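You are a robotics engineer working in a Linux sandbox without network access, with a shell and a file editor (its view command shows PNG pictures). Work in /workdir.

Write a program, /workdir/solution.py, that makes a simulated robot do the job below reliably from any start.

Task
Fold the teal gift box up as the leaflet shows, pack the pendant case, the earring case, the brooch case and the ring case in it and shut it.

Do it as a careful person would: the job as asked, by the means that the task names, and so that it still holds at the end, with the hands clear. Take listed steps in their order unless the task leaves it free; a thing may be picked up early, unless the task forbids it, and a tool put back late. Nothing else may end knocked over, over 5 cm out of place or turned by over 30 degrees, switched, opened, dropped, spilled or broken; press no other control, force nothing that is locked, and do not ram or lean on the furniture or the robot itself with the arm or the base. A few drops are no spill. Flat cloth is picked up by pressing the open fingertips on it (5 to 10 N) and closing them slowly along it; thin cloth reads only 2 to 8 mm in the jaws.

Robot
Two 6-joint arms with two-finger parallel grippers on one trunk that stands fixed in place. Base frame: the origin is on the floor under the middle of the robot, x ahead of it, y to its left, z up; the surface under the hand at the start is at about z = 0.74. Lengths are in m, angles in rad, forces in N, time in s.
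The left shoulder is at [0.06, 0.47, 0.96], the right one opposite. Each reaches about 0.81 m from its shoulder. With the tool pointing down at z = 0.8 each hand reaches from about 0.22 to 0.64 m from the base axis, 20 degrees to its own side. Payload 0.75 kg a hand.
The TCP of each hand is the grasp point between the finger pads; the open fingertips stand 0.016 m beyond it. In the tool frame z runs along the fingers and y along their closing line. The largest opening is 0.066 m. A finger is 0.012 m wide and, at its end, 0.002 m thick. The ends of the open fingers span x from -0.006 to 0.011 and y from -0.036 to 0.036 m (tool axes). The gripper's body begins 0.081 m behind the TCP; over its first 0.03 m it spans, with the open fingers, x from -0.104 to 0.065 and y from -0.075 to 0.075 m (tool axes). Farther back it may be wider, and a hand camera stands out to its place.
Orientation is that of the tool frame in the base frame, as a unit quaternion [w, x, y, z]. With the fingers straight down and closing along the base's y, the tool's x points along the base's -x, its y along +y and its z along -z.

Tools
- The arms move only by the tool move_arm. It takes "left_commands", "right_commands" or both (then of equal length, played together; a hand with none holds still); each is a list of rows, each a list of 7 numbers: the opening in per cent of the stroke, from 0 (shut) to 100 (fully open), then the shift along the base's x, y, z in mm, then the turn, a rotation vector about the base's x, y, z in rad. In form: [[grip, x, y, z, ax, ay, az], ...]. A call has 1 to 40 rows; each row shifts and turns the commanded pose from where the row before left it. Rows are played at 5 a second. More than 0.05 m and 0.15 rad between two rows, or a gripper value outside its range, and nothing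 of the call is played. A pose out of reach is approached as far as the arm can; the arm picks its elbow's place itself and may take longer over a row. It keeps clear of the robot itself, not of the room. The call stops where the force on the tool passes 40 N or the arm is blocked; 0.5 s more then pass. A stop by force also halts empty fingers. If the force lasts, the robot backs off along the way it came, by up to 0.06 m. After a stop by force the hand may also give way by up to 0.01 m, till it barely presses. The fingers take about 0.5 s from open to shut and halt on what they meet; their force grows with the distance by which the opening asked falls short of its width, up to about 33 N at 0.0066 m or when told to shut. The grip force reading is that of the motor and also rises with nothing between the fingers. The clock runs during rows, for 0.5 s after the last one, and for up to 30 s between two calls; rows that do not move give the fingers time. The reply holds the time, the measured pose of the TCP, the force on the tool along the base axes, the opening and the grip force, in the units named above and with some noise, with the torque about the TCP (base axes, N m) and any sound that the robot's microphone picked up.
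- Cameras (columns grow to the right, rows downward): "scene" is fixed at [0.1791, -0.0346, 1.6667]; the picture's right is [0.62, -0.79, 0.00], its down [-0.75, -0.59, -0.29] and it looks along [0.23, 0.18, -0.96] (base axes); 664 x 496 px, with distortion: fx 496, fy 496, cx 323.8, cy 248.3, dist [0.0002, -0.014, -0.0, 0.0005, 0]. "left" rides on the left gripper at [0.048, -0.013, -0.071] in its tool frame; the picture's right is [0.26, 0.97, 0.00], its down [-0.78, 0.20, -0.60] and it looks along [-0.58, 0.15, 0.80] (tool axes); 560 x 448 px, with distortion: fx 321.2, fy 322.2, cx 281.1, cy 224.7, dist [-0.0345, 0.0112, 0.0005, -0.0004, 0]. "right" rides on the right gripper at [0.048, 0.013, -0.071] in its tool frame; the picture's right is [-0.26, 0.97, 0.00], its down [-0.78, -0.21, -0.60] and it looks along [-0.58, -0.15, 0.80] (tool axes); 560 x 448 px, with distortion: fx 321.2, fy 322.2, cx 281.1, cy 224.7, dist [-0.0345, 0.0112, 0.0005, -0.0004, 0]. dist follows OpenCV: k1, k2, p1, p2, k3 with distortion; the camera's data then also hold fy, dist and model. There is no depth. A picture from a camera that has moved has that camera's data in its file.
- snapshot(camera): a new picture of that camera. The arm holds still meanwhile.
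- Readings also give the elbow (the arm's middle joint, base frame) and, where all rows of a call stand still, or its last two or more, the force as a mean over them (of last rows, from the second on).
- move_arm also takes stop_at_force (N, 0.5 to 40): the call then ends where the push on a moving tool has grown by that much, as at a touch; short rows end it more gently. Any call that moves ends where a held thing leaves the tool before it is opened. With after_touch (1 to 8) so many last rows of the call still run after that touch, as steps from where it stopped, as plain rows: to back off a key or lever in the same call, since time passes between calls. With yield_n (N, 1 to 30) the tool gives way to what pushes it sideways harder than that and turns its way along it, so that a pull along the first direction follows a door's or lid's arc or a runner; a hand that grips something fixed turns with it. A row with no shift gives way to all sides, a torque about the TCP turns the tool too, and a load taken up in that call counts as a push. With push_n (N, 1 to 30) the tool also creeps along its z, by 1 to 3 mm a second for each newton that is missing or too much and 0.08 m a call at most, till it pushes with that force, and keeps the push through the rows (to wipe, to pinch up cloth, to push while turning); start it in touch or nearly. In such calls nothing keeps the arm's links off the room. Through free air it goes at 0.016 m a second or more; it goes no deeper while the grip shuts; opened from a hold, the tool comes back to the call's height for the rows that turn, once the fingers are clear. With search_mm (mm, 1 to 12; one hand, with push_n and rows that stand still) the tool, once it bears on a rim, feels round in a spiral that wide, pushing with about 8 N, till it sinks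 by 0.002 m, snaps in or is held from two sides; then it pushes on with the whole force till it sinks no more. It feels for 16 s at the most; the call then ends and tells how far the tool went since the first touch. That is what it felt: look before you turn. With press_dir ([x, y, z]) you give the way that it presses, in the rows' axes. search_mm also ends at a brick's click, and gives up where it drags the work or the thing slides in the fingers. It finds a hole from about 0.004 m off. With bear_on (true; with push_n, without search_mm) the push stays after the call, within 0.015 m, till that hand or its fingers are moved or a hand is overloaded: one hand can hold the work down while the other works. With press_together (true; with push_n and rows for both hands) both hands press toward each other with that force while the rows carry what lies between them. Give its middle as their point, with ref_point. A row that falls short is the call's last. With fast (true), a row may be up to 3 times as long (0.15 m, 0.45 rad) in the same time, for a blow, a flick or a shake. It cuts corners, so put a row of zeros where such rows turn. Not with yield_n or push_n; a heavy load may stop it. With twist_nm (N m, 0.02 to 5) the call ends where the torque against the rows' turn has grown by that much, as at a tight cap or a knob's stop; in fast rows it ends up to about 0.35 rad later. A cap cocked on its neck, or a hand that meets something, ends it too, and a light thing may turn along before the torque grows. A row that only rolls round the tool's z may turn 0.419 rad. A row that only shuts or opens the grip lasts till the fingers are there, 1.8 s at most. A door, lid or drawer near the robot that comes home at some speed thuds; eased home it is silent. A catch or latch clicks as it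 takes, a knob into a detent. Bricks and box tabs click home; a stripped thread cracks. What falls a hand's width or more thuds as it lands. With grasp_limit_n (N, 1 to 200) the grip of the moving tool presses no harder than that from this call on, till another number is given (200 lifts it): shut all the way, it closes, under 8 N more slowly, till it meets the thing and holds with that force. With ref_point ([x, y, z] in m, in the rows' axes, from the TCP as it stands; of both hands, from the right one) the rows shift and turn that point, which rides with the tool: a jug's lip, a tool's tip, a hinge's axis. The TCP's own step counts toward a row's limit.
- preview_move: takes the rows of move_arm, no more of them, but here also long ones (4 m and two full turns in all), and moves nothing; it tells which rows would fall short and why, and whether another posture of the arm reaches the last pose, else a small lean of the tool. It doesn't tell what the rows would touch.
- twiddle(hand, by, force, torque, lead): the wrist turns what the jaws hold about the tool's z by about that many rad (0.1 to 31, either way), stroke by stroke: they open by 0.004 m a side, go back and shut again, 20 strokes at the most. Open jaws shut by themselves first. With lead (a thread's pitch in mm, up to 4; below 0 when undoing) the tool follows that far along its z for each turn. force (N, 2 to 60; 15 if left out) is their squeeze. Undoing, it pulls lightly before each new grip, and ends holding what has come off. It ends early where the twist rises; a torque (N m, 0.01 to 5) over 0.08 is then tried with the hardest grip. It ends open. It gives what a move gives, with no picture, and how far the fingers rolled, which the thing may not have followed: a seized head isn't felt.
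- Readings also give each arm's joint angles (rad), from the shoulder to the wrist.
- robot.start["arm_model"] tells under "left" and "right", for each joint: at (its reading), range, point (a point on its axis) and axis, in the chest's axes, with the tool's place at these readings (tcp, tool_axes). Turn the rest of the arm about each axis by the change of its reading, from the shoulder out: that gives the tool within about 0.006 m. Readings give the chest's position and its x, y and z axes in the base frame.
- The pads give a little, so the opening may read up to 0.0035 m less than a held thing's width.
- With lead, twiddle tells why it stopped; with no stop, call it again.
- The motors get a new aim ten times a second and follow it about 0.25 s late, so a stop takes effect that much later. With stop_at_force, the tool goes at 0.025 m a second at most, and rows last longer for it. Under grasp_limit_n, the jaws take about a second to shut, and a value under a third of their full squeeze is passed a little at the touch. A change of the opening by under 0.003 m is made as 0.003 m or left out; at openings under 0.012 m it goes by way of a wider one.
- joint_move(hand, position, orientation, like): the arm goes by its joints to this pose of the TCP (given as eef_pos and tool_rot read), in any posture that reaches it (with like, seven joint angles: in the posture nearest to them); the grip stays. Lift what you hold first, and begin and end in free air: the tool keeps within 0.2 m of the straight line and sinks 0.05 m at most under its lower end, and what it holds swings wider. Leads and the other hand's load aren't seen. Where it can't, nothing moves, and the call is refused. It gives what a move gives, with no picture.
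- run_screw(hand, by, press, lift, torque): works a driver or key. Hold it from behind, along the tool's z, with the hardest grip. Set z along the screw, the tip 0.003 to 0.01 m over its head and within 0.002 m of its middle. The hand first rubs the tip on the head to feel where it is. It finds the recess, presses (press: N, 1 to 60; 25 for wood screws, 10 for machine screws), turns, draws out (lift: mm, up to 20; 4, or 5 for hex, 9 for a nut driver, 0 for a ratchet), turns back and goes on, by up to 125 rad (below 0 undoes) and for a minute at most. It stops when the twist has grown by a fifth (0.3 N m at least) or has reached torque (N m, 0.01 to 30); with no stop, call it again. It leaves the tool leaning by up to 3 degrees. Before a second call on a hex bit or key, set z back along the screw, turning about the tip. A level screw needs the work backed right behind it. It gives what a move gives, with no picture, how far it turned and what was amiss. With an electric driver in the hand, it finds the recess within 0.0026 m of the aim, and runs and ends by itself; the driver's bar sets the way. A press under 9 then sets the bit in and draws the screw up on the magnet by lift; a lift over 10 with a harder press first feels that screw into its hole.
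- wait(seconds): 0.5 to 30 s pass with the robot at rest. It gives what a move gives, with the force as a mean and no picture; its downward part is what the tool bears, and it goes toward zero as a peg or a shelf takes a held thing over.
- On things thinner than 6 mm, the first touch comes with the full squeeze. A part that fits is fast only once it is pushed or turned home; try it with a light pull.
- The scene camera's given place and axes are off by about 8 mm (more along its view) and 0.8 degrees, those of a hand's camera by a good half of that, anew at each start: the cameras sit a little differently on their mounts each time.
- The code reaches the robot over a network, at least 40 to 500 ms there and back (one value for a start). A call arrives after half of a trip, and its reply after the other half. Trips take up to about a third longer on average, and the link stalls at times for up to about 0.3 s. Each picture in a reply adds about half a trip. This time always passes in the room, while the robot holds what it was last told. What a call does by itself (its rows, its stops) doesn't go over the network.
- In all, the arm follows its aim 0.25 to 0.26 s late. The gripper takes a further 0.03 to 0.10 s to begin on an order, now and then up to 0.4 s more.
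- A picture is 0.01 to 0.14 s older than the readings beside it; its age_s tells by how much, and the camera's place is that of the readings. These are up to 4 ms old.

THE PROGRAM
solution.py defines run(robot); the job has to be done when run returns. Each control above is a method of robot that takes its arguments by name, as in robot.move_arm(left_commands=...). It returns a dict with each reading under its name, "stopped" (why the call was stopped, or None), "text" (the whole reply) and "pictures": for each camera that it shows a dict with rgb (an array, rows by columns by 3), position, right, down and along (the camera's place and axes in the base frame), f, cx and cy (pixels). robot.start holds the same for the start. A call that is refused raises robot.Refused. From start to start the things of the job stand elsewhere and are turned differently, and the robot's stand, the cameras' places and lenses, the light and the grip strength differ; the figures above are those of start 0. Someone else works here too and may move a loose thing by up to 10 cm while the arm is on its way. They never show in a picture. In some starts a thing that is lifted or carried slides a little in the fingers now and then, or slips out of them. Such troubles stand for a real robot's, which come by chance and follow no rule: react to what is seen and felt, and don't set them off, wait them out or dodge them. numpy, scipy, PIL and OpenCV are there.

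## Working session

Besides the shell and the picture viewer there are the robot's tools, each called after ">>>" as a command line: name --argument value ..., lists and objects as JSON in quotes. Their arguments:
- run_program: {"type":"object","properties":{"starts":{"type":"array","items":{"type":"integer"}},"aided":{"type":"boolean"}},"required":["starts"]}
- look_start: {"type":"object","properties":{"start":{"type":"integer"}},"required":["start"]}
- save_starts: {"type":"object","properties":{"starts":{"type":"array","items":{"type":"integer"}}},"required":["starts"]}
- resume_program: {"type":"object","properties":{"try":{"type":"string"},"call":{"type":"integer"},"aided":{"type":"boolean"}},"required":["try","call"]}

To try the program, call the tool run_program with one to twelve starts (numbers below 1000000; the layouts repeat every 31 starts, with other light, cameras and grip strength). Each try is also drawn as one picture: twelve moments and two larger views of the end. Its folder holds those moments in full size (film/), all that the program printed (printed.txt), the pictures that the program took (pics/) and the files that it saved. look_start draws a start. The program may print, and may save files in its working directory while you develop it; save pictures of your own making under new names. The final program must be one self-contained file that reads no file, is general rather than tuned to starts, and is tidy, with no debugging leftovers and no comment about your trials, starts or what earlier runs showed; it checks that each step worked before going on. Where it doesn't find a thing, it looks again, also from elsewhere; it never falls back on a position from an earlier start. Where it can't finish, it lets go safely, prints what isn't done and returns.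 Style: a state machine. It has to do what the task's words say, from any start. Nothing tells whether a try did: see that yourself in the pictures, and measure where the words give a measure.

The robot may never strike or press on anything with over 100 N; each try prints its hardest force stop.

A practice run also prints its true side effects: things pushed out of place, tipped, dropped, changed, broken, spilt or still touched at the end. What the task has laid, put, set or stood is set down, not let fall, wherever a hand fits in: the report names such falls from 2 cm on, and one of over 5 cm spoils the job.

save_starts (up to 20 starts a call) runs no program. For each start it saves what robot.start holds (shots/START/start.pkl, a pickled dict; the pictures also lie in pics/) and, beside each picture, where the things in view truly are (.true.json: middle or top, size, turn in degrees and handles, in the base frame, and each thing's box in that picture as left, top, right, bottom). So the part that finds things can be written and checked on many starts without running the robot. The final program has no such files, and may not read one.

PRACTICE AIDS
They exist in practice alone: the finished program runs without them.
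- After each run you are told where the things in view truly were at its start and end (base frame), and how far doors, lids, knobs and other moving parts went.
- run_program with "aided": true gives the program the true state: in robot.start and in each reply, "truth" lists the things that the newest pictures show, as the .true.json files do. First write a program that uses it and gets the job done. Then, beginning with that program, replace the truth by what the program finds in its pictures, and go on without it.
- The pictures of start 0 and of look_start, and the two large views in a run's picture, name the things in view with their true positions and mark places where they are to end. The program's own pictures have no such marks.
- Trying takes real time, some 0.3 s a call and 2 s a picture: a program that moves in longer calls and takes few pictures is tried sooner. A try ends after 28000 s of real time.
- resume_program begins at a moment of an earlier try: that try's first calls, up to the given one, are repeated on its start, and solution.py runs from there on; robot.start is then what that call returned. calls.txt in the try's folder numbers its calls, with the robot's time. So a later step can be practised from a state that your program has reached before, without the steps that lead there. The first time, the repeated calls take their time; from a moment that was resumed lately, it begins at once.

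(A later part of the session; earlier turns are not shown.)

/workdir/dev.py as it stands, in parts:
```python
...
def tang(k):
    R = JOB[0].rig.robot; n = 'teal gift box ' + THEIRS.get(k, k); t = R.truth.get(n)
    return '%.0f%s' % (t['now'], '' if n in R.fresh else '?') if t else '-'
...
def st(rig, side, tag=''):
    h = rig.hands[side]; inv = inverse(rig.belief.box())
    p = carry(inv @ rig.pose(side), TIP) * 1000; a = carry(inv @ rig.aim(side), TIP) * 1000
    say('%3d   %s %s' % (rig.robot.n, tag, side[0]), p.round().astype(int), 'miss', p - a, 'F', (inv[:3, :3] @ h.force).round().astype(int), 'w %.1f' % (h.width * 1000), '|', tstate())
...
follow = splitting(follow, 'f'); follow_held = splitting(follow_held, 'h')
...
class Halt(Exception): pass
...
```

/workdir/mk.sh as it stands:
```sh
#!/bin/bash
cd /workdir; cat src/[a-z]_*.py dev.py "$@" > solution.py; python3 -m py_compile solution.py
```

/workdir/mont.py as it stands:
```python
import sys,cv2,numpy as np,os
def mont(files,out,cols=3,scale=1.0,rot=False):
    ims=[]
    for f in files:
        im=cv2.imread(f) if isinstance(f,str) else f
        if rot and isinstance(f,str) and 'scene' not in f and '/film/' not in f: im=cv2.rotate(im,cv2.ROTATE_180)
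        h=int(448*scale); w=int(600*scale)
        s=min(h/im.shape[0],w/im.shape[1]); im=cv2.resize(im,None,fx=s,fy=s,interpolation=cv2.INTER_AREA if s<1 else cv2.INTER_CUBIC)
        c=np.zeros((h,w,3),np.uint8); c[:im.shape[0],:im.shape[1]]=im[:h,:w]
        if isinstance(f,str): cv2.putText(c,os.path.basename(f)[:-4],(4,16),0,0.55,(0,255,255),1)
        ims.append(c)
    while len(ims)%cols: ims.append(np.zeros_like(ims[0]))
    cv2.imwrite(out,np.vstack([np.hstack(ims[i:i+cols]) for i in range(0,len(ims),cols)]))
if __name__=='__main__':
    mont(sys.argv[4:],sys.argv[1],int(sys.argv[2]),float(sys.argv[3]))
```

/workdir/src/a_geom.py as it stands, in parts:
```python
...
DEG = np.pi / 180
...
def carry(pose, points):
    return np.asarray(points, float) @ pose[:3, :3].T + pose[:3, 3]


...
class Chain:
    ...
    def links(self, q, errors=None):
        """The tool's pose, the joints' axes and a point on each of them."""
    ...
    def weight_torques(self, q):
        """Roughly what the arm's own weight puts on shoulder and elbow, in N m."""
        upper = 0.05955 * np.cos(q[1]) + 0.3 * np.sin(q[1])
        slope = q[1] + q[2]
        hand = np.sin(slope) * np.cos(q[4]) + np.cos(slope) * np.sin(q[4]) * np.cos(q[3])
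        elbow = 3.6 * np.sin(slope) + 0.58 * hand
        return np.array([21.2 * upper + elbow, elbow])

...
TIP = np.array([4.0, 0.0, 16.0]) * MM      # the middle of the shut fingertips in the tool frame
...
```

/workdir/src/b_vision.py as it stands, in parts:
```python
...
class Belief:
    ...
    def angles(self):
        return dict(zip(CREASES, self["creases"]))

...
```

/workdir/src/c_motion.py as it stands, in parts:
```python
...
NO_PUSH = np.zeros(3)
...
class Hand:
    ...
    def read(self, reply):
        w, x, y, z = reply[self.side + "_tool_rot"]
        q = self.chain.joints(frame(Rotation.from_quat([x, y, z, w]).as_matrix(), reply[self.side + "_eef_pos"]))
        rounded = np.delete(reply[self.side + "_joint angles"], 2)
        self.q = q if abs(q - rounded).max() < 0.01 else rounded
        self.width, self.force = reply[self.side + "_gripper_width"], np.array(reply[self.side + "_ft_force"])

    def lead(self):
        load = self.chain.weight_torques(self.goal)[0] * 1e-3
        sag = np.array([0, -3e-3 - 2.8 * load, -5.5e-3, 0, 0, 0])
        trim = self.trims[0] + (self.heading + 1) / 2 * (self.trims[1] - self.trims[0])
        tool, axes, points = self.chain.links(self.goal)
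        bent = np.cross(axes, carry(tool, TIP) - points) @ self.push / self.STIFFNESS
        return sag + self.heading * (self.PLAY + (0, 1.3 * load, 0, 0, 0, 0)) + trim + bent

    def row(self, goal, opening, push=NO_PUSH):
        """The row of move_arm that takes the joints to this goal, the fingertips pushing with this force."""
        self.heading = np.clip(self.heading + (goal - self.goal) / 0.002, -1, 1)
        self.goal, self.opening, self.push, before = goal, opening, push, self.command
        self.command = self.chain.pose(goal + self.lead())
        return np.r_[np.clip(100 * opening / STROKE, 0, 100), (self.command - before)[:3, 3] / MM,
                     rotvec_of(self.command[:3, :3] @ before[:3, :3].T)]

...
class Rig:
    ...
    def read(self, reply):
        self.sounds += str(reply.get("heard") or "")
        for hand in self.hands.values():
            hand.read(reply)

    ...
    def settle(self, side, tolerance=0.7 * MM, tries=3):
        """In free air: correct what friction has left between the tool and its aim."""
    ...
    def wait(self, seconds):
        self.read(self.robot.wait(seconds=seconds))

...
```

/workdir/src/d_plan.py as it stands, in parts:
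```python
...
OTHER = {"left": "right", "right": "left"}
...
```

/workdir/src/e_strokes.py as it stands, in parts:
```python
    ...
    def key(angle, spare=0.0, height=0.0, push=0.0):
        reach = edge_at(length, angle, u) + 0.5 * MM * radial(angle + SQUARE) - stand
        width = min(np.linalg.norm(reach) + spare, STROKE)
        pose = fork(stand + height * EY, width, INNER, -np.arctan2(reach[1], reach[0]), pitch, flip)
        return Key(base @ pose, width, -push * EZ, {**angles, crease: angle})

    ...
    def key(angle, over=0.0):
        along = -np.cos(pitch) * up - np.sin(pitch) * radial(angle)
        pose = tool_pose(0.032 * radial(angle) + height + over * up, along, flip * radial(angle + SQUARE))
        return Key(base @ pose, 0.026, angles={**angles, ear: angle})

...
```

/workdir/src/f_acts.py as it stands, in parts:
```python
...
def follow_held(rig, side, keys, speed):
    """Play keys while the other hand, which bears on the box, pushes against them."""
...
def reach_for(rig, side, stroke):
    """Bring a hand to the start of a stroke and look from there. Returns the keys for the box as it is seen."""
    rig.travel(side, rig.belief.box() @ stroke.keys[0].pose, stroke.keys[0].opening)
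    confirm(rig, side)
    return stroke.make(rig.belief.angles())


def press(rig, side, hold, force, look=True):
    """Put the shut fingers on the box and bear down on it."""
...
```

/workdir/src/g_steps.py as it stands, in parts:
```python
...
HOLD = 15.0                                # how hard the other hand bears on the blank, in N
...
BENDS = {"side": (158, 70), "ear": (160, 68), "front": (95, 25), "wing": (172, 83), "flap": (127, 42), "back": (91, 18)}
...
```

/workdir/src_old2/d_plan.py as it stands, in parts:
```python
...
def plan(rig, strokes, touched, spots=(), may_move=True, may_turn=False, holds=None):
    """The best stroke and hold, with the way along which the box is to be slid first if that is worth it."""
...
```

```bash
cd /workdir && awk '$1>=289 && $1<=300 || $1>=392 && $1<=402 || $1>=440 && $1<=449' runs/054_start14/log.txt | cut -c1-200; ls runs/054_start14/film; python3 mont.py v/m.jpg 2 1 runs/054_start14/o224.jpg runs/054_start14/o255.jpg runs/054_start14/o392.jpg runs/054_start14/o440.jpg
```

```text
289  look l ok 100/141 0.98 B 318 167 y-164.4   | T 319 166 741 y-164 t0 fr 47 top 1 in 10 Ls 74? Rs 70 LF 82 OFF [('in', 3, '10')]
290   f [50, 5, 3] l [  0 -98  49] miss [0.  4.2 0.8] F [ 3 -3  2] w 26.0 | T 319 166 741 y-164 t0 fr 47 top 1 in 10 Ls 74? Rs 70 LF 82
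291   grip 200.0 l [  0 -98  48] miss [0.3 4.5 0.4] F [ 3 -4  4] w 1.7 | T 319 166 741 y-164 t0 fr 55 top -2 in 5 Ls 74? Rs 70 LF 82
292   f [45, 5, 24] l [  1 -98  50] miss [0.7 4.4 2.7] F [ 5 -1  1] w 2.0 | T 319 166 742 y-164 t1 fr 49 top 6 in 18 Ls 74? Rs 70 LF 82
293   f [40, 6, 46] l [  1 -96  48] miss [1.1 6.1 3.4] F [ 4 -3  4] w 2.0 | T 319 166 741 y-164 t0 fr 49 top 12 in 28 Ls 74? Rs 70 LF 82
294   f [35, 7, 67] l [  1 -96  44] miss [0.9 4.9 3.7] F [ 4 -5  7] w 2.0 | T 319 166 741 y-164 t0 fr 43 top 13 in 51 Ls 74? Rs 70 LF 82
295   f [30, 8, 88] l [  1 -97  39] miss [1.  3.7 3.5] F [ 1 -4  5] w 2.0 | T 319 166 741 y-164 t0 fr 37 top 12 in 75 Ls 74? Rs 70 LF 82
296   f [32, 8, 77] l [  1 -95  43] miss [1.  5.6 5. ] F [-1  2  3] w 1.7 | T 319 166 741 y-164 t0 fr 43 top 8 in 66 Ls 74? Rs 70 LF 82
297   f [37, 7, 56] l [  1 -97  45] miss [0.9 4.7 2.7] F [-2  2  2] w 1.7 | T 319 166 741 y-164 t0 fr 45 top 4 in 50 Ls 74? Rs 70 LF 82
298   f [40, 6, 46] l [  1 -97  47] miss [0.8 5.2 2.6] F [-2  3 -1] w 1.7 | T 319 166 741 y-164 t0 fr 48 top 3 in 41 Ls 74? Rs 70 LF 82
299   grip 200 l [ -1 -96  48] miss [-0.6  5.9  3.2] F [-4  4 -2] w 25.8 | T 319 166 741 y-164 t0 fr 48 top 1 in 36 Ls 74? Rs 70 LF 82
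392  look l FAIL 42/78 0.96 B 358 184 y-154.7   | T 362 185 741 y-154 t0 fr 47 top 1 in 42 Ls 74 Rs 70 LF 82 
393  look s ok 258/284 0.95 B 358 184 y-154.7   | T 362 185 741 y-154 t0 fr 47 top 1 in 42 Ls 74 Rs 70 LF 82 
394   h [47, 1, 45] l [ -15 -117   52] miss [0.  4.1 0.9] F [ 3 -3  3] w 47.9 | T 362 185 741 y-154 t0 fr 51 top 2 in 44 Ls 74 Rs 70 LF 82
395   h [67, 7, 53] l [-14 -86  59] miss [ 1.2  3.8 -0.1] F [ 2 -3  2] w 47.9 | T 362 185 741 y-154 t0 fr 77 top 2 in 45 Ls 73 Rs 70 LF 85
396   h [87, 12, 60] l [-14 -56  49] miss [ 0.7  1.7 -1.4] F [ 2 -5  3] w 44.8 | T 362 185 741 y-154 t0 fr 94 top 6 in 60 Ls 73 Rs 70 LF 104
397   h [87, 19, 71] l [-15 -51  43] miss [0.3 1.7 1.9] F [  2 -10  13] w 42.0 | T 362 185 741 y-154 t0 fr 95 top 10 in 66 Ls 73 Rs 72 LF 108
400   h [87, 26, 81] l [-15 -49  44] miss [ 0.  -0.3  0.3] F [ 3 -4  2] w 38.9 | T 363 185 741 y-155 t0 fr 95 top 12 in 69 Ls 73 Rs 73 LF 109
400 TROUBLE the left hand was stopped: stopped in row 2 (left hand): the force on the tool passed its limit at 42 N (the readings are from after the stop); the commanded pose is now the measured one
402   grip 200 l [-15 -50  44] miss [ 0.3 -0.7 -0. ] F [ 1 -3  0] w 50.7 | T 363 185 741 y-155 t0 fr 95 top 9 in 69 Ls 73 Rs 73 LF 106
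440  look l ok 49/76 0.96 B 366 186 y-155.7   | T 366 187 741 y-155 t0 fr 48 top 1 in 44 Ls 73 Rs 74 LF 82 
441   h [47, 5, 43] l [ -14 -120   50] miss [ 0.9  0.1 -1.2] F [ 3 -3  2] w 47.9 | T 367 187 741 y-155 t0 fr 50 top 1 in 44 Ls 73 Rs 74 LF 82
442   h [67, 10, 51] l [-14 -88  58] miss [ 0.5  0.3 -0.9] F [ 2 -4  2] w 47.6 | T 367 188 741 y-155 t0 fr 76 top 2 in 46 Ls 72 Rs 72 LF 84
443   h [87, 15, 59] l [-14 -59  46] miss [ 1.  -1.9 -3.8] F [ 2 -6  4] w 44.5 | T 367 188 741 y-155 t0 fr 95 top 6 in 64 Ls 72 Rs 72 LF 106
444   h [87, 21, 69] l [-14 -55  42] miss [ 0.9 -3.1  1.1] F [  3 -15  19] w 41.4 | T 367 188 741 y-155 t0 fr 95 top 11 in 69 Ls 73 Rs 73 LF 105
447   h [87, 28, 80] l [-16 -53  44] miss [-0.2 -0.2  0.1] F [ 1 -1  2] w 37.8 | T 368 188 741 y-156 t0 fr 94 top 10 in 73 Ls 73 Rs 73 LF 104
447 TROUBLE the left hand was stopped: stopped in row 2 (left hand): the force on the tool passed its limit at 48 N (the readings are from after the stop); the commanded pose is now the measured one
449   grip 200 l [-16 -53  44] miss [-0.   0.1  0.2] F [ 2 -2  1] w 37.5 | T 368 188 741 y-156 t0 fr 94 top 9 in 73 Ls 73 Rs 73 LF 104
00_0s.png
01_42s.png
02_97s.png
03_139s.png
04_199s.png
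05_288s.png
06_438s.png
07_562s.png
08_676s.png
09_794s.png
10_926s.png
11_1024s.png
```

View /workdir/v/m.jpg

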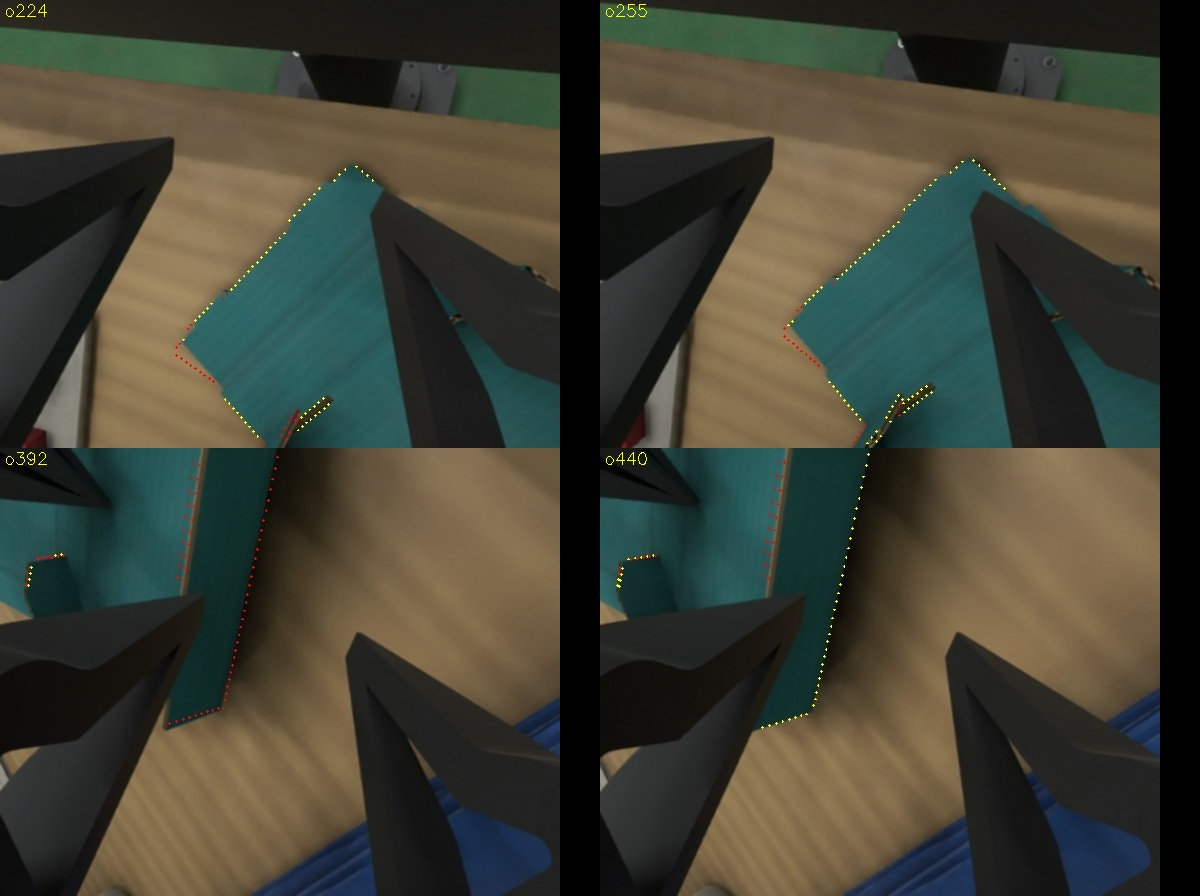

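```bash
cd /workdir && python3 - <<'EOF'
import re
p='src/c_motion.py'; s=open(p).read()
old=s[s.index("    def lead(self):"):s.index("    def row(self, goal")]
new='''    def lead(self):
        tool, axes, points = self.chain.links(self.goal)
        torques = np.cross(axes, carry(tool, TIP) - points) @ self.push
        weight = self.chain.weight_torques(self.goal)[0]
        sag = np.array([0, -3e-3 - 2.8e-3 * weight, -5.5e-3, 0, 0, 0])
        heading = self.heading.copy()
        heading[1] = min(1, heading[1] + max(0, -self.push[2] / 6))      # bearing down, the shoulder never eases off
        trim = self.trims[0] + (heading + 1) / 2 * (self.trims[1] - self.trims[0])
        friction = self.PLAY + (0, 1.3e-3 * abs(weight - torques[1]), 0, 0, 0, 0)
        return sag + heading * friction + trim + torques / self.STIFFNESS

'''
open(p,'w').write(s.replace(old,new))
EOF
cat > x0.py <<'EOF'
RESUME='/workdir/runs/054_start14/ck_37.pkl'
BENDS['side']=(172,70)
def sweep(rig, plan):
    side, crease = plan.side, plan.task.creases[0]
    press(rig, OTHER[side], plan.holds[0], HOLD)
    keys = reach_for(rig, side, plan.stroke)
    follow(rig, side, keys[1:2])
    rig.settle(side)
    follow_held(rig, side, keys[2:-3], 0.04)
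    def back():
        follow_held(rig, side, [key._replace(push=NO_PUSH) for key in keys[:1:-1] if key.angles[crease] > 60 * DEG and key.angles[crease] < 140*DEG], 0.04)
    def fwd(n):
        follow_held(rig, side, [key for key in keys[2:n] if key.angles[crease] > 60 * DEG], 0.04)
    back(); fwd(None); back(); fwd(None); rig.wait(20); st(rig,side,'waited'); back(); rig.wait(10); st(rig,side,'waited')
    fwd(None); follow_held(rig, side, [keys[-1]._replace(push=keys[-1].push*3)], 0.04); back()
    raise Halt('x')
EOF
./mk.sh x0.py
```

```text
(no output)
```

>>> resume_program --try "054_start14" --call 37 --aided true

```text
start 14: the program ran to its end; ended at 281 s after 67 calls; force stops 1, the hardest at 40 N; side effects: set box is still touched; picture: runs/055_start14/film.png
truly, at the start (base frame, m): teal gift box middle [0.374, 0.113, 0.741], turned -55.0 degrees; pendant case middle [0.412, -0.235, 0.752], turned 6.0 degrees; teal gift box inside top [0.376, 0.114, 0.743], turned -55.0 degrees; earring case middle [0.494, -0.232, 0.752], turned -4.0 degrees; brooch case middle [0.409, -0.155, 0.752], turned -1.0 degrees; ring case middle [0.491, -0.152, 0.752], turned 10.0 degrees; order tray middle [0.451, -0.193, 0.744], turned 2.0 degrees; polishing cloth middle [0.458, -0.447, 0.756], its own corners [[0.374, -0.413, 0.741], [0.354, -0.495, 0.742], [0.524, -0.445, 0.741], [0.495, -0.322, 0.741]], 32% lying open; teal gift box front wall middle [0.303, 0.063, 0.741], turned to -0.0 degrees (shut 90.0, open 0.0); teal gift box wall top middle [0.284, 0.05, 0.741], turned to -0.0 degrees (shut 90.0, open 0.0); teal gift box inner wall middle [0.265, 0.037, 0.741], turned to 0.0 degrees (shut 90.0, open 0.0); teal gift box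 left front ear middle [0.241, 0.15, 0.741], turned to -0.0 degrees (shut 90.0, open 0.0); teal gift box left side middle [0.313, 0.2, 0.741], turned to 0.0 degrees (shut 90.0, open 0.0); teal gift box right front ear middle [0.363, -0.025, 0.741], turned to -0.0 degrees (shut 90.0, open 0.0); teal gift box right side middle [0.435, 0.026, 0.741], turned to 0.0 degrees (shut 90.0, open 0.0); teal gift box back wall middle [0.445, 0.163, 0.741], turned to -0.0 degrees (shut 90.0, open 0.0)
truly, at the end (base frame, m): teal gift box middle [0.377, 0.169, 0.741], turned -99.0 degrees; pendant case middle [0.412, -0.235, 0.752], turned 6.0 degrees; teal gift box inside top [0.379, 0.169, 0.743], turned -99.0 degrees; earring case middle [0.494, -0.232, 0.752], turned -4.0 degrees; brooch case middle [0.409, -0.155, 0.752], turned -1.0 degrees; ring case middle [0.491, -0.152, 0.752], turned 10.0 degrees; teal gift box right side middle [0.364, 0.085, 0.762], turned to 95.0 degrees (shut 90.0, open 0.0); teal gift box left side middle [0.391, 0.257, 0.761], turned to 80.7 degrees (shut 90.0, open 0.0); teal gift box left back ear middle [0.476, 0.248, 0.76], turned to -9.2 degrees (shut 90.0, open 0.0); teal gift box back wall middle [0.463, 0.156, 0.742], turned to 0.4 degrees (shut 90.0, open 0.0); teal gift box right front ear middle [0.281, 0.081, 0.763], turned to -41.2 degrees (shut 90.0, open 0.0); teal gift box right back ear middle [0.441, 0.058, 0.763], turned to -41.2 degrees (shut 90.0, open 0.0); teal gift box left front ear middle [0.305, 0.275, 0.761], turned to -9.3 degrees (shut 90.0, open 0.0); teal gift box front wall middle [0.291, 0.182, 0.742], turned to 1.2 degrees (shut 90.0, open 0.0); teal gift box left lid wing middle [0.561, 0.238, 0.742], turned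 to 0.0 degrees (shut 90.0, open 0.0); teal gift box lid middle [0.543, 0.143, 0.742], turned to -0.4 degrees (shut 90.0, open 0.0)
truly, parts that move: teal gift box front wall turns from 90 (shut) to 0 (open) degrees: -0 at the start, -0 to 1.2 on the way, 1.2 at the end; teal gift box wall top turns from 90 (shut) to 0 (open) degrees: -0 at the start, -0.1 to -0 on the way, -0.1 at the end; teal gift box inner wall turns from 90 (shut) to 0 (open) degrees: 0 at the start, 0 to 0 on the way, -0 at the end; teal gift box left front ear turns from 90 (shut) to 0 (open) degrees: -0 at the start, -25.7 to -0 on the way, -9.3 at the end; teal gift box left side turns from 90 (shut) to 0 (open) degrees: 0 at the start, 0 to 145.4 on the way, 80.7 at the end; teal gift box right front ear turns from 90 (shut) to 0 (open) degrees: -0 at the start, -72.9 to 0.2 on the way, -41.2 at the end; teal gift box right side turns from 90 (shut) to 0 (open) degrees: 0 at the start, 0 to 158.9 on the way, 95 at the end; teal gift box back wall turns from 90 (shut) to 0 (open) degrees: -0 at the start, -0 to 0.4 on the way, 0.4 at the end
```

```bash
cd /workdir && cut -c1-200 $(ls -d runs/* | tail -1)/log.txt
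```

```text
 37 == choose t=113
 37 PLAN 1s fold the left side up left 0.22 [3.002, 0.0, 0.559, 0.524, 1.0] [([51, -44, 19], [0.349, 5.236, 1.571])]  
 40  look r ok 63/66 0.99 B 373 109 y-55.4   | T 377 111 741 y-55 t0 Ls 21 
 43   f [22] r [ 44 -44   4] miss [-1.  -3.   0.2] F [ 0 -1 12] w 0.0 | T 377 112 741 y-55 t0 Ls 21
 45  look l ok 79/85 0.99 B 376 110 y-55.2   | T 377 112 741 y-55 t0 Ls 21 
 46   f [22] l [-113    1   15] miss [-0.6  1.1  0.9] F [-3 -1  2] w 30.0 | T 377 112 741 y-55 t0 Ls 21
 49   h [140] l [-55   1  31] miss [-2.2  0.8 -1.3] F [-11   0   8] w 30.5 | T 380 111 741 y-56 t0 Ls 136
 50   h [65] l [-87   0  38] miss [ 1.7 -0.3  1.5] F [ 3  1 -1] w 30.0 | T 380 111 741 y-57 t0 Ls 71
   ! 51 move_arm stopped in row 12 (left hand): the force on the tool passed its limit at 40 N (the readings are from after the stop); the commanded pose is now the measured one ['stopped in row 12 (l
 53   h [172] l [-50   2  28] miss [ 0.1 -0.1  0.5] F [-4 -1  6] w 30.0 | T 382 109 741 y-57 t0 Ls 144
 53 TROUBLE the left hand was stopped: stopped in row 12 (left hand): the force on the tool passed its limit at 40 N (the readings are from after the stop); the commanded pose is now the measured one
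 55   grip 200 l [-49   2  29] miss [0.3 0.1 0.5] F [-2 -1  3] w 29.7 | T 383 109 741 y-57 t0 Ls 144
 58   grip 200 r [ 47 -45   4] miss [-0.1 -0.1 -0. ] F [-1  3 -1] w 0.0 | T 390 107 742 y-59 t0 Ls 82
 61  look s ok 252/310 0.94 B 387 104 y-59.3   | T 389 107 742 y-59 t0 Ls 82 OFF [('Ls', 22, '82'), ('LF', 0, '-9'), ('LB', 0, '-9')]
 63  look l ok 220/265 0.95 B 389 103 y-59.5 Ls 82 ['Ls 81(242)'] | T 389 107 742 y-59 t0 Ls 82 OFF [('LF', 0, '-9'), ('LB', 0, '-9')]
 63 == choose t=160
 63 PLAN 1s lift the right side left 0.28 [0.0, 0.0, -1.0] [] 4 [373.5 162.7 -99.5]
 65  look s ok 263/283 0.96 B 388 103 y-59.5   | T 389 107 742 y-59 t0 Rs 0? OFF [('LF', 0, '-9'), ('LB', 0, '-9')]
 65 PLAN 1s lift the right side left 0.28 [0.0, 0.0, -1.0] [] 4 [373.4 162.7 -99.5]
 67  look l ok 67/86 0.98 B 388 105 y-59.2   | T 389 107 742 y-59 t0 Rs 0? OFF [('LF', 0, '-9'), ('LB', 0, '-9')]
 68   f [0] l [-90  -2  21] miss [-1.2 -1.6 -0.9] F [-4 -1  3] w 30.0 | T 389 107 742 y-59 t0 Rs 0
 69   grip 15 l [-88  -2  20] miss [ 1.  -2.4 -1.1] F [-3 -1  2] w 1.7 | T 389 106 742 y-59 t0 Rs 0
 71   grip 200 l [-126   71   20] miss [-0.9 -3.8 -2.4] F [-5 -3  1] w 30.2 | T 373 163 741 y-99 t0 Rs 0
 74  look l ok 99/122 0.99 B 372 161 y-98.7   | T 373 163 741 y-99 t0 Rs 0 OFF [('LF', 0, '-9'), ('LB', 0, '-9')]
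 74 == choose t=180
 74 PLAN 0s lift the right side left 0.39 [0.0, 0.0, -1.0] []  
 76  look l ok 134/139 0.99 B 371 161 y-98.9   | T 373 163 741 y-99 t0 Rs 0 
 77   f [0] l [96 -2  1] miss [-0.6 -1.9 -0.7] F [ 4  2 21] w 62.7 | T 373 162 741 y-99 t0 Rs 1
 78   grip 12 l [96 -2  1] miss [-0.7 -1.9 -0.7] F [ 3  0 19] w 62.4 | T 373 162 741 y-99 t0 Rs 1
 79   f [50] l [90 -1 16] miss [ 0.4 -1.2 -0.8] F [-1 -1 17] w 48.7 | T 373 163 741 y-99 t0 Rs 26
 80   f [50] l [97  0 51] miss [2.7 0.1 1.2] F [ 2  1 -3] w 65.8 | T 374 164 741 y-99 t0 Rs 22
 82  look l ok 106/111 0.99 B 372 162 y-98.7 Rs 22 ['Rs 27(657)'] | T 374 164 741 y-99 t0 Rs 22 OFF [('LF', 0, '-9')]
 82 == choose t=202
 82 PLAN 1s fold the right side up right 0.29 [3.002, 0.0, 0.559, 0.0, 1.0] [([-54, 40, 19], [0.0, 0.0, 3.142])]  
 84  look l ok 34/38 1.00 B 372 162 y-98.5   | T 374 164 741 y-99 t0 Rs 22 OFF [('LF', 0, '-9'), ('LB', 0, '-9')]
 87   f [22] l [-52  39   3] miss [-1.9 -1.5  0.2] F [-1 -3 18] w 0.0 | T 374 164 741 y-99 t0 Rs 22
 89  look r ok 76/95 0.99 B 372 162 y-98.9   | T 374 164 741 y-99 t0 Rs 22 OFF [('LF', 0, '-9'), ('LB', 0, '-9')]
 90   f [22] r [113  -1  12] miss [ 1.7 -1.2 -0.7] F [ 6 -1  2] w 30.0 | T 374 164 741 y-99 t0 Rs 22
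 94   h [140] r [53  3 31] miss [0.7 3.  1.4] F [16 -4  6] w 30.5 | T 374 164 741 y-99 t0 Rs 136
 95   h [65] r [89  0 32] miss [ 1.9  0.5 -2.1] F [-8  4 -3] w 30.0 | T 374 164 741 y-99 t0 Rs 70
 96   h [172] r [44  3 29] miss [-1.2  3.2 13.2] F [23 -7 17] w 30.8 | T 376 168 741 y-99 t0 Rs 146
 97   h [65] r [89 -2 33] miss [ 1.6 -2.  -1. ] F [-8  3 -3] w 30.0 | T 376 168 741 y-99 t0 Rs 77
 98   h [172] r [44  1 27] miss [-0.8  1.  10.8] F [24 -9 17] w 30.8 | T 377 169 741 y-99 t0 Rs 148
 99   waited r [42  1 22] miss [-2.9  1.   6.3] F [ 8 -3 11] w 30.0 | T 377 169 741 y-99 t0 Rs 158
100   h [65] r [88  0 32] miss [ 0.8 -0.  -2.2] F [-8  3 -3] w 30.0 | T 377 169 741 y-99 t0 Rs 94
101   waited r [89  1 35] miss [2.1 1.  0.3] F [-2  0 -3] w 30.0 | T 377 169 741 y-99 t0 Rs 92
102   h [172] r [44  0 23] miss [-0.6 -0.1  6.9] F [15 -6 10] w 30.2 | T 377 169 741 y-99 t0 Rs 156
103   h [172] r [44  0 21] miss [-1.4 -0.   5.5] F [ 5 -1 14] w 29.7 | T 377 169 741 y-99 t0 Rs 159
104   h [65] r [90  0 34] miss [2.8 0.4 0.1] F [-8  3 -2] w 30.0 | T 377 169 741 y-99 t0 Rs 95
halt before x
END 104 {} ['the left hand was stopped: stopped in row 12 (left hand): the force on the tool passed its limit at 40 N (the readings are from after the stop); the commanded pose is now the measured one
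```

```bash
cd /workdir && cat > x0.py <<'EOF'
RESUME='/workdir/runs/054_start14/ck_37.pkl'
BENDS['side']=(162,70)
def sweep(rig, plan):
    side, crease = plan.side, plan.task.creases[0]
    press(rig, OTHER[side], plan.holds[0], HOLD)
    keys = reach_for(rig, side, plan.stroke)
    follow(rig, side, keys[1:2])
    rig.settle(side)
    follow_held(rig, side, keys[2:-2], 0.04)
    def w(t):
        rig.wait(t); st(rig,side,'waited %s LF %s'%(t,tang('left front ear')))
    def back():
        follow_held(rig, side, [key._replace(push=NO_PUSH) for key in keys[:1:-1] if key.angles[crease] > 60 * DEG and key.angles[crease] < 140*DEG], 0.06); w(3)
    def fwd(n):
        follow_held(rig, side, [key for key in keys[2:n] if key.angles[crease] > 60 * DEG], 0.04)
    back(); fwd(-2); w(5); w(10); back(); fwd(None); w(2); w(2); w(2); back(); fwd(None); w(4); w(4); back()
    raise Halt('x')
EOF
./mk.sh x0.py
```

```text
(no output)
```

>>> resume_program --try "054_start14" --call 37 --aided true

```text
start 14: the program ran to its end; ended at 203 s after 31 calls; force stops 0; side effects: set box is still touched; picture: runs/056_start14/film.png
truly, at the start (base frame, m): teal gift box middle [0.374, 0.113, 0.741], turned -55.0 degrees; pendant case middle [0.412, -0.235, 0.752], turned 6.0 degrees; teal gift box inside top [0.376, 0.114, 0.743], turned -55.0 degrees; earring case middle [0.494, -0.232, 0.752], turned -4.0 degrees; brooch case middle [0.409, -0.155, 0.752], turned -1.0 degrees; ring case middle [0.491, -0.152, 0.752], turned 10.0 degrees; order tray middle [0.451, -0.193, 0.744], turned 2.0 degrees; polishing cloth middle [0.458, -0.447, 0.756], its own corners [[0.374, -0.413, 0.741], [0.354, -0.495, 0.742], [0.524, -0.445, 0.741], [0.495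, -0.322, 0.741]], 32% lying open; teal gift box front wall middle [0.303, 0.063, 0.741], turned to -0.0 degrees (shut 90.0, open 0.0); teal gift box wall top middle [0.284, 0.05, 0.741], turned to -0.0 degrees (shut 90.0, open 0.0); teal gift box inner wall middle [0.265, 0.037, 0.741], turned to 0.0 degrees (shut 90.0, open 0.0); teal gift box left front ear middle [0.241, 0.15, 0.741], turned to -0.0 degrees (shut 90.0, open 0.0); teal gift box left side middle [0.313, 0.2, 0.741], turned to 0.0 degrees (shut 90.0, open 0.0); teal gift box right front ear middle [0.363, -0.025, 0.741], turned to -0.0 degrees (shut 90.0, open 0.0); teal gift box right side middle [0.435, 0.026, 0.741], turned to 0.0 degrees (shut 90.0, open 0.0); teal gift box back wall middle [0.445, 0.163, 0.741], turned to -0.0 degrees (shut 90.0, open 0.0)
truly, at the end (base frame, m): teal gift box middle [0.382, 0.11, 0.741], turned -57.0 degrees; pendant case middle [0.412, -0.235, 0.752], turned 6.0 degrees; teal gift box inside top [0.383, 0.111, 0.743], turned -57.0 degrees; earring case middle [0.494, -0.232, 0.752], turned -4.0 degrees; brooch case middle [0.409, -0.155, 0.752], turned -1.0 degrees; ring case middle [0.491, -0.152, 0.752], turned 10.0 degrees; teal gift box left side middle [0.335, 0.181, 0.762], turned to 95.5 degrees (shut 90.0, open 0.0); teal gift box front wall middle [0.309, 0.062, 0.742], turned to 0.2 degrees (shut 90.0, open 0.0); teal gift box right front ear middle [0.367, -0.027, 0.742], turned to 0.1 degrees (shut 90.0, open 0.0); teal gift box left back ear middle [0.393, 0.238, 0.763], turned to -43.1 degrees (shut 90.0, open 0.0); teal gift box right side middle [0.44, 0.021, 0.742], turned to 0.4 degrees (shut 90.0, open 0.0); teal gift box wall top middle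 [0.29, 0.049, 0.742], turned to -0.0 degrees (shut 90.0, open 0.0); teal gift box left front ear middle [0.258, 0.15, 0.763], turned to -43.1 degrees (shut 90.0, open 0.0); teal gift box inner wall middle [0.27, 0.037, 0.742], turned to -0.0 degrees (shut 90.0, open 0.0); teal gift box back wall middle [0.454, 0.158, 0.742], turned to 0.0 degrees (shut 90.0, open 0.0); teal gift box right back ear middle [0.512, 0.069, 0.742], turned to 0.1 degrees (shut 90.0, open 0.0)
truly, parts that move: teal gift box front wall turns from 90 (shut) to 0 (open) degrees: -0 at the start, -0 to 0.2 on the way, 0.2 at the end; teal gift box wall top turns from 90 (shut) to 0 (open) degrees: -0 at the start, -0 to -0 on the way, -0 at the end; teal gift box inner wall turns from 90 (shut) to 0 (open) degrees: 0 at the start, 0 to 0 on the way, -0 at the end; teal gift box left front ear turns from 90 (shut) to 0 (open) degrees: -0 at the start, -75.8 to -0 on the way, -43.1 at the end; teal gift box left side turns from 90 (shut) to 0 (open) degrees: 0 at the start, 0 to 159.6 on the way, 95.5 at the end; teal gift box right front ear turns from 90 (shut) to 0 (open) degrees: -0 at the start, -0 to 0.1 on the way, 0.1 at the end; teal gift box right side turns from 90 (shut) to 0 (open) degrees: 0 at the start, 0 to 0.4 on the way, 0.4 at the end; teal gift box back wall turns from 90 (shut) to 0 (open) degrees: -0 at the start, -0 to 0.1 on the way, 0 at the end
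```

```bash
cd /workdir && cut -c1-200 $(ls -d runs/* | tail -1)/log.txt
```

```text
 37 == choose t=113
 37 PLAN 1s fold the left side up left 0.22 [2.827, 0.0, 0.559, 0.524, 1.0] [([51, -44, 19], [0.349, 5.236, 1.571])]  
 40  look r ok 63/67 1.00 B 373 109 y-55.2   | T 377 111 741 y-55 t0 Ls 21 
 43   f [22] r [ 44 -44   4] miss [-0.8 -2.8  0.1] F [ 1 -2 13] w 0.0 | T 377 112 741 y-55 t0 Ls 21
 45  look l ok 83/86 0.99 B 376 110 y-55.1   | T 377 112 741 y-55 t0 Ls 21 
 46   f [22] l [-113    1   15] miss [-0.5  0.7  1. ] F [-3 -1  3] w 30.0 | T 377 112 741 y-55 t0 Ls 21
 50   h [140] l [-56   1  30] miss [-3.3  1.4 -2.3] F [-13  -1  10] w 30.5 | T 378 112 741 y-56 t0 Ls 138
 51   h [65] l [-87   0  38] miss [ 1.7 -0.4  1.1] F [ 3  2 -1] w 30.0 | T 378 112 741 y-56 t0 Ls 70
 52   waited 3 LF -1 l [-88   0  37] miss [ 0.7 -0.2  0.6] F [ 2  1 -1] w 30.0 | T 378 112 741 y-56 t0 Ls 70
 53   h [140] l [-55   1  31] miss [-2.5  1.3 -0.7] F [-11  -1   9] w 30.2 | T 379 112 741 y-56 t0 Ls 137
 54   waited 5 LF -13 l [-54   1  30] miss [-1.1  1.1 -1.9] F [-10   0   8] w 30.5 | T 379 112 741 y-56 t0 Ls 140
 55   waited 10 LF -16 l [-53   1  30] miss [-0.5  1.1 -2.2] F [-8  1  8] w 30.2 | T 379 112 741 y-56 t0 Ls 142
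 56   h [65] l [-86   2  37] miss [2.8 2.1 0.5] F [ 2  1 -1] w 30.0 | T 379 112 741 y-56 t0 Ls 84
 57   waited 3 LF -3 l [-86   2  36] miss [2.1 2.4 0. ] F [ 3  0 -1] w 30.0 | T 379 112 741 y-56 t0 Ls 84
 58   h [162] l [-51   0  28] miss [-4.   0.2  4.7] F [-22   0  25] w 30.5 | T 381 111 741 y-56 t0 Ls 146
 59   waited 2 LF -66 l [-48   0  23] miss [-1.8 -0.   0.6] F [-10   0  12] w 30.0 | T 381 111 741 y-56 t0 Ls 157
 60   waited 2 LF -70 l [-48   0  23] miss [-1.3 -0.   0.2] F [-12   0  11] w 30.2 | T 381 111 741 y-56 t0 Ls 158
 61   waited 2 LF -72 l [-48   0  23] miss [-1.1  0.1  0.1] F [-11   0  12] w 30.2 | T 381 111 741 y-56 t0 Ls 158
 62   h [65] l [-86   2  37] miss [1.9 2.5 1.1] F [ 3  2 -1] w 30.0 | T 381 111 741 y-56 t0 Ls 94
 63   waited 3 LF -38 l [-87   3  37] miss [1.4 2.7 0.6] F [ 2  2 -1] w 30.0 | T 381 111 741 y-56 t0 Ls 94
 64   h [162] l [-49   0  23] miss [-2.3  0.4 -0.3] F [-15  -2  15] w 30.2 | T 381 111 741 y-56 t0 Ls 158
 65   waited 4 LF -75 l [-48   1  22] miss [-1.7  0.5 -0.6] F [-15   0  16] w 30.5 | T 381 110 741 y-56 t0 Ls 160
 66   waited 4 LF -76 l [-48   1  22] miss [-1.3  0.6 -0.7] F [-14   0  15] w 30.5 | T 381 110 741 y-57 t0 Ls 160
 67   h [65] l [-85   2  37] miss [3.5 1.8 0.5] F [3 2 0] w 30.0 | T 382 110 741 y-57 t0 Ls 96
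 68   waited 3 LF -43 l [-86   2  36] miss [ 2.   1.5 -0. ] F [2 1 0] w 30.0 | T 382 110 741 y-57 t0 Ls 96
halt before x
END 68 {} [] Ls 96 Rs 0 LF -43 RF 0 LB -43 RB 0 fr 0 top -0 in -0 bk 0 lid -0? Lw 0? Rw 0? flap 0?
```

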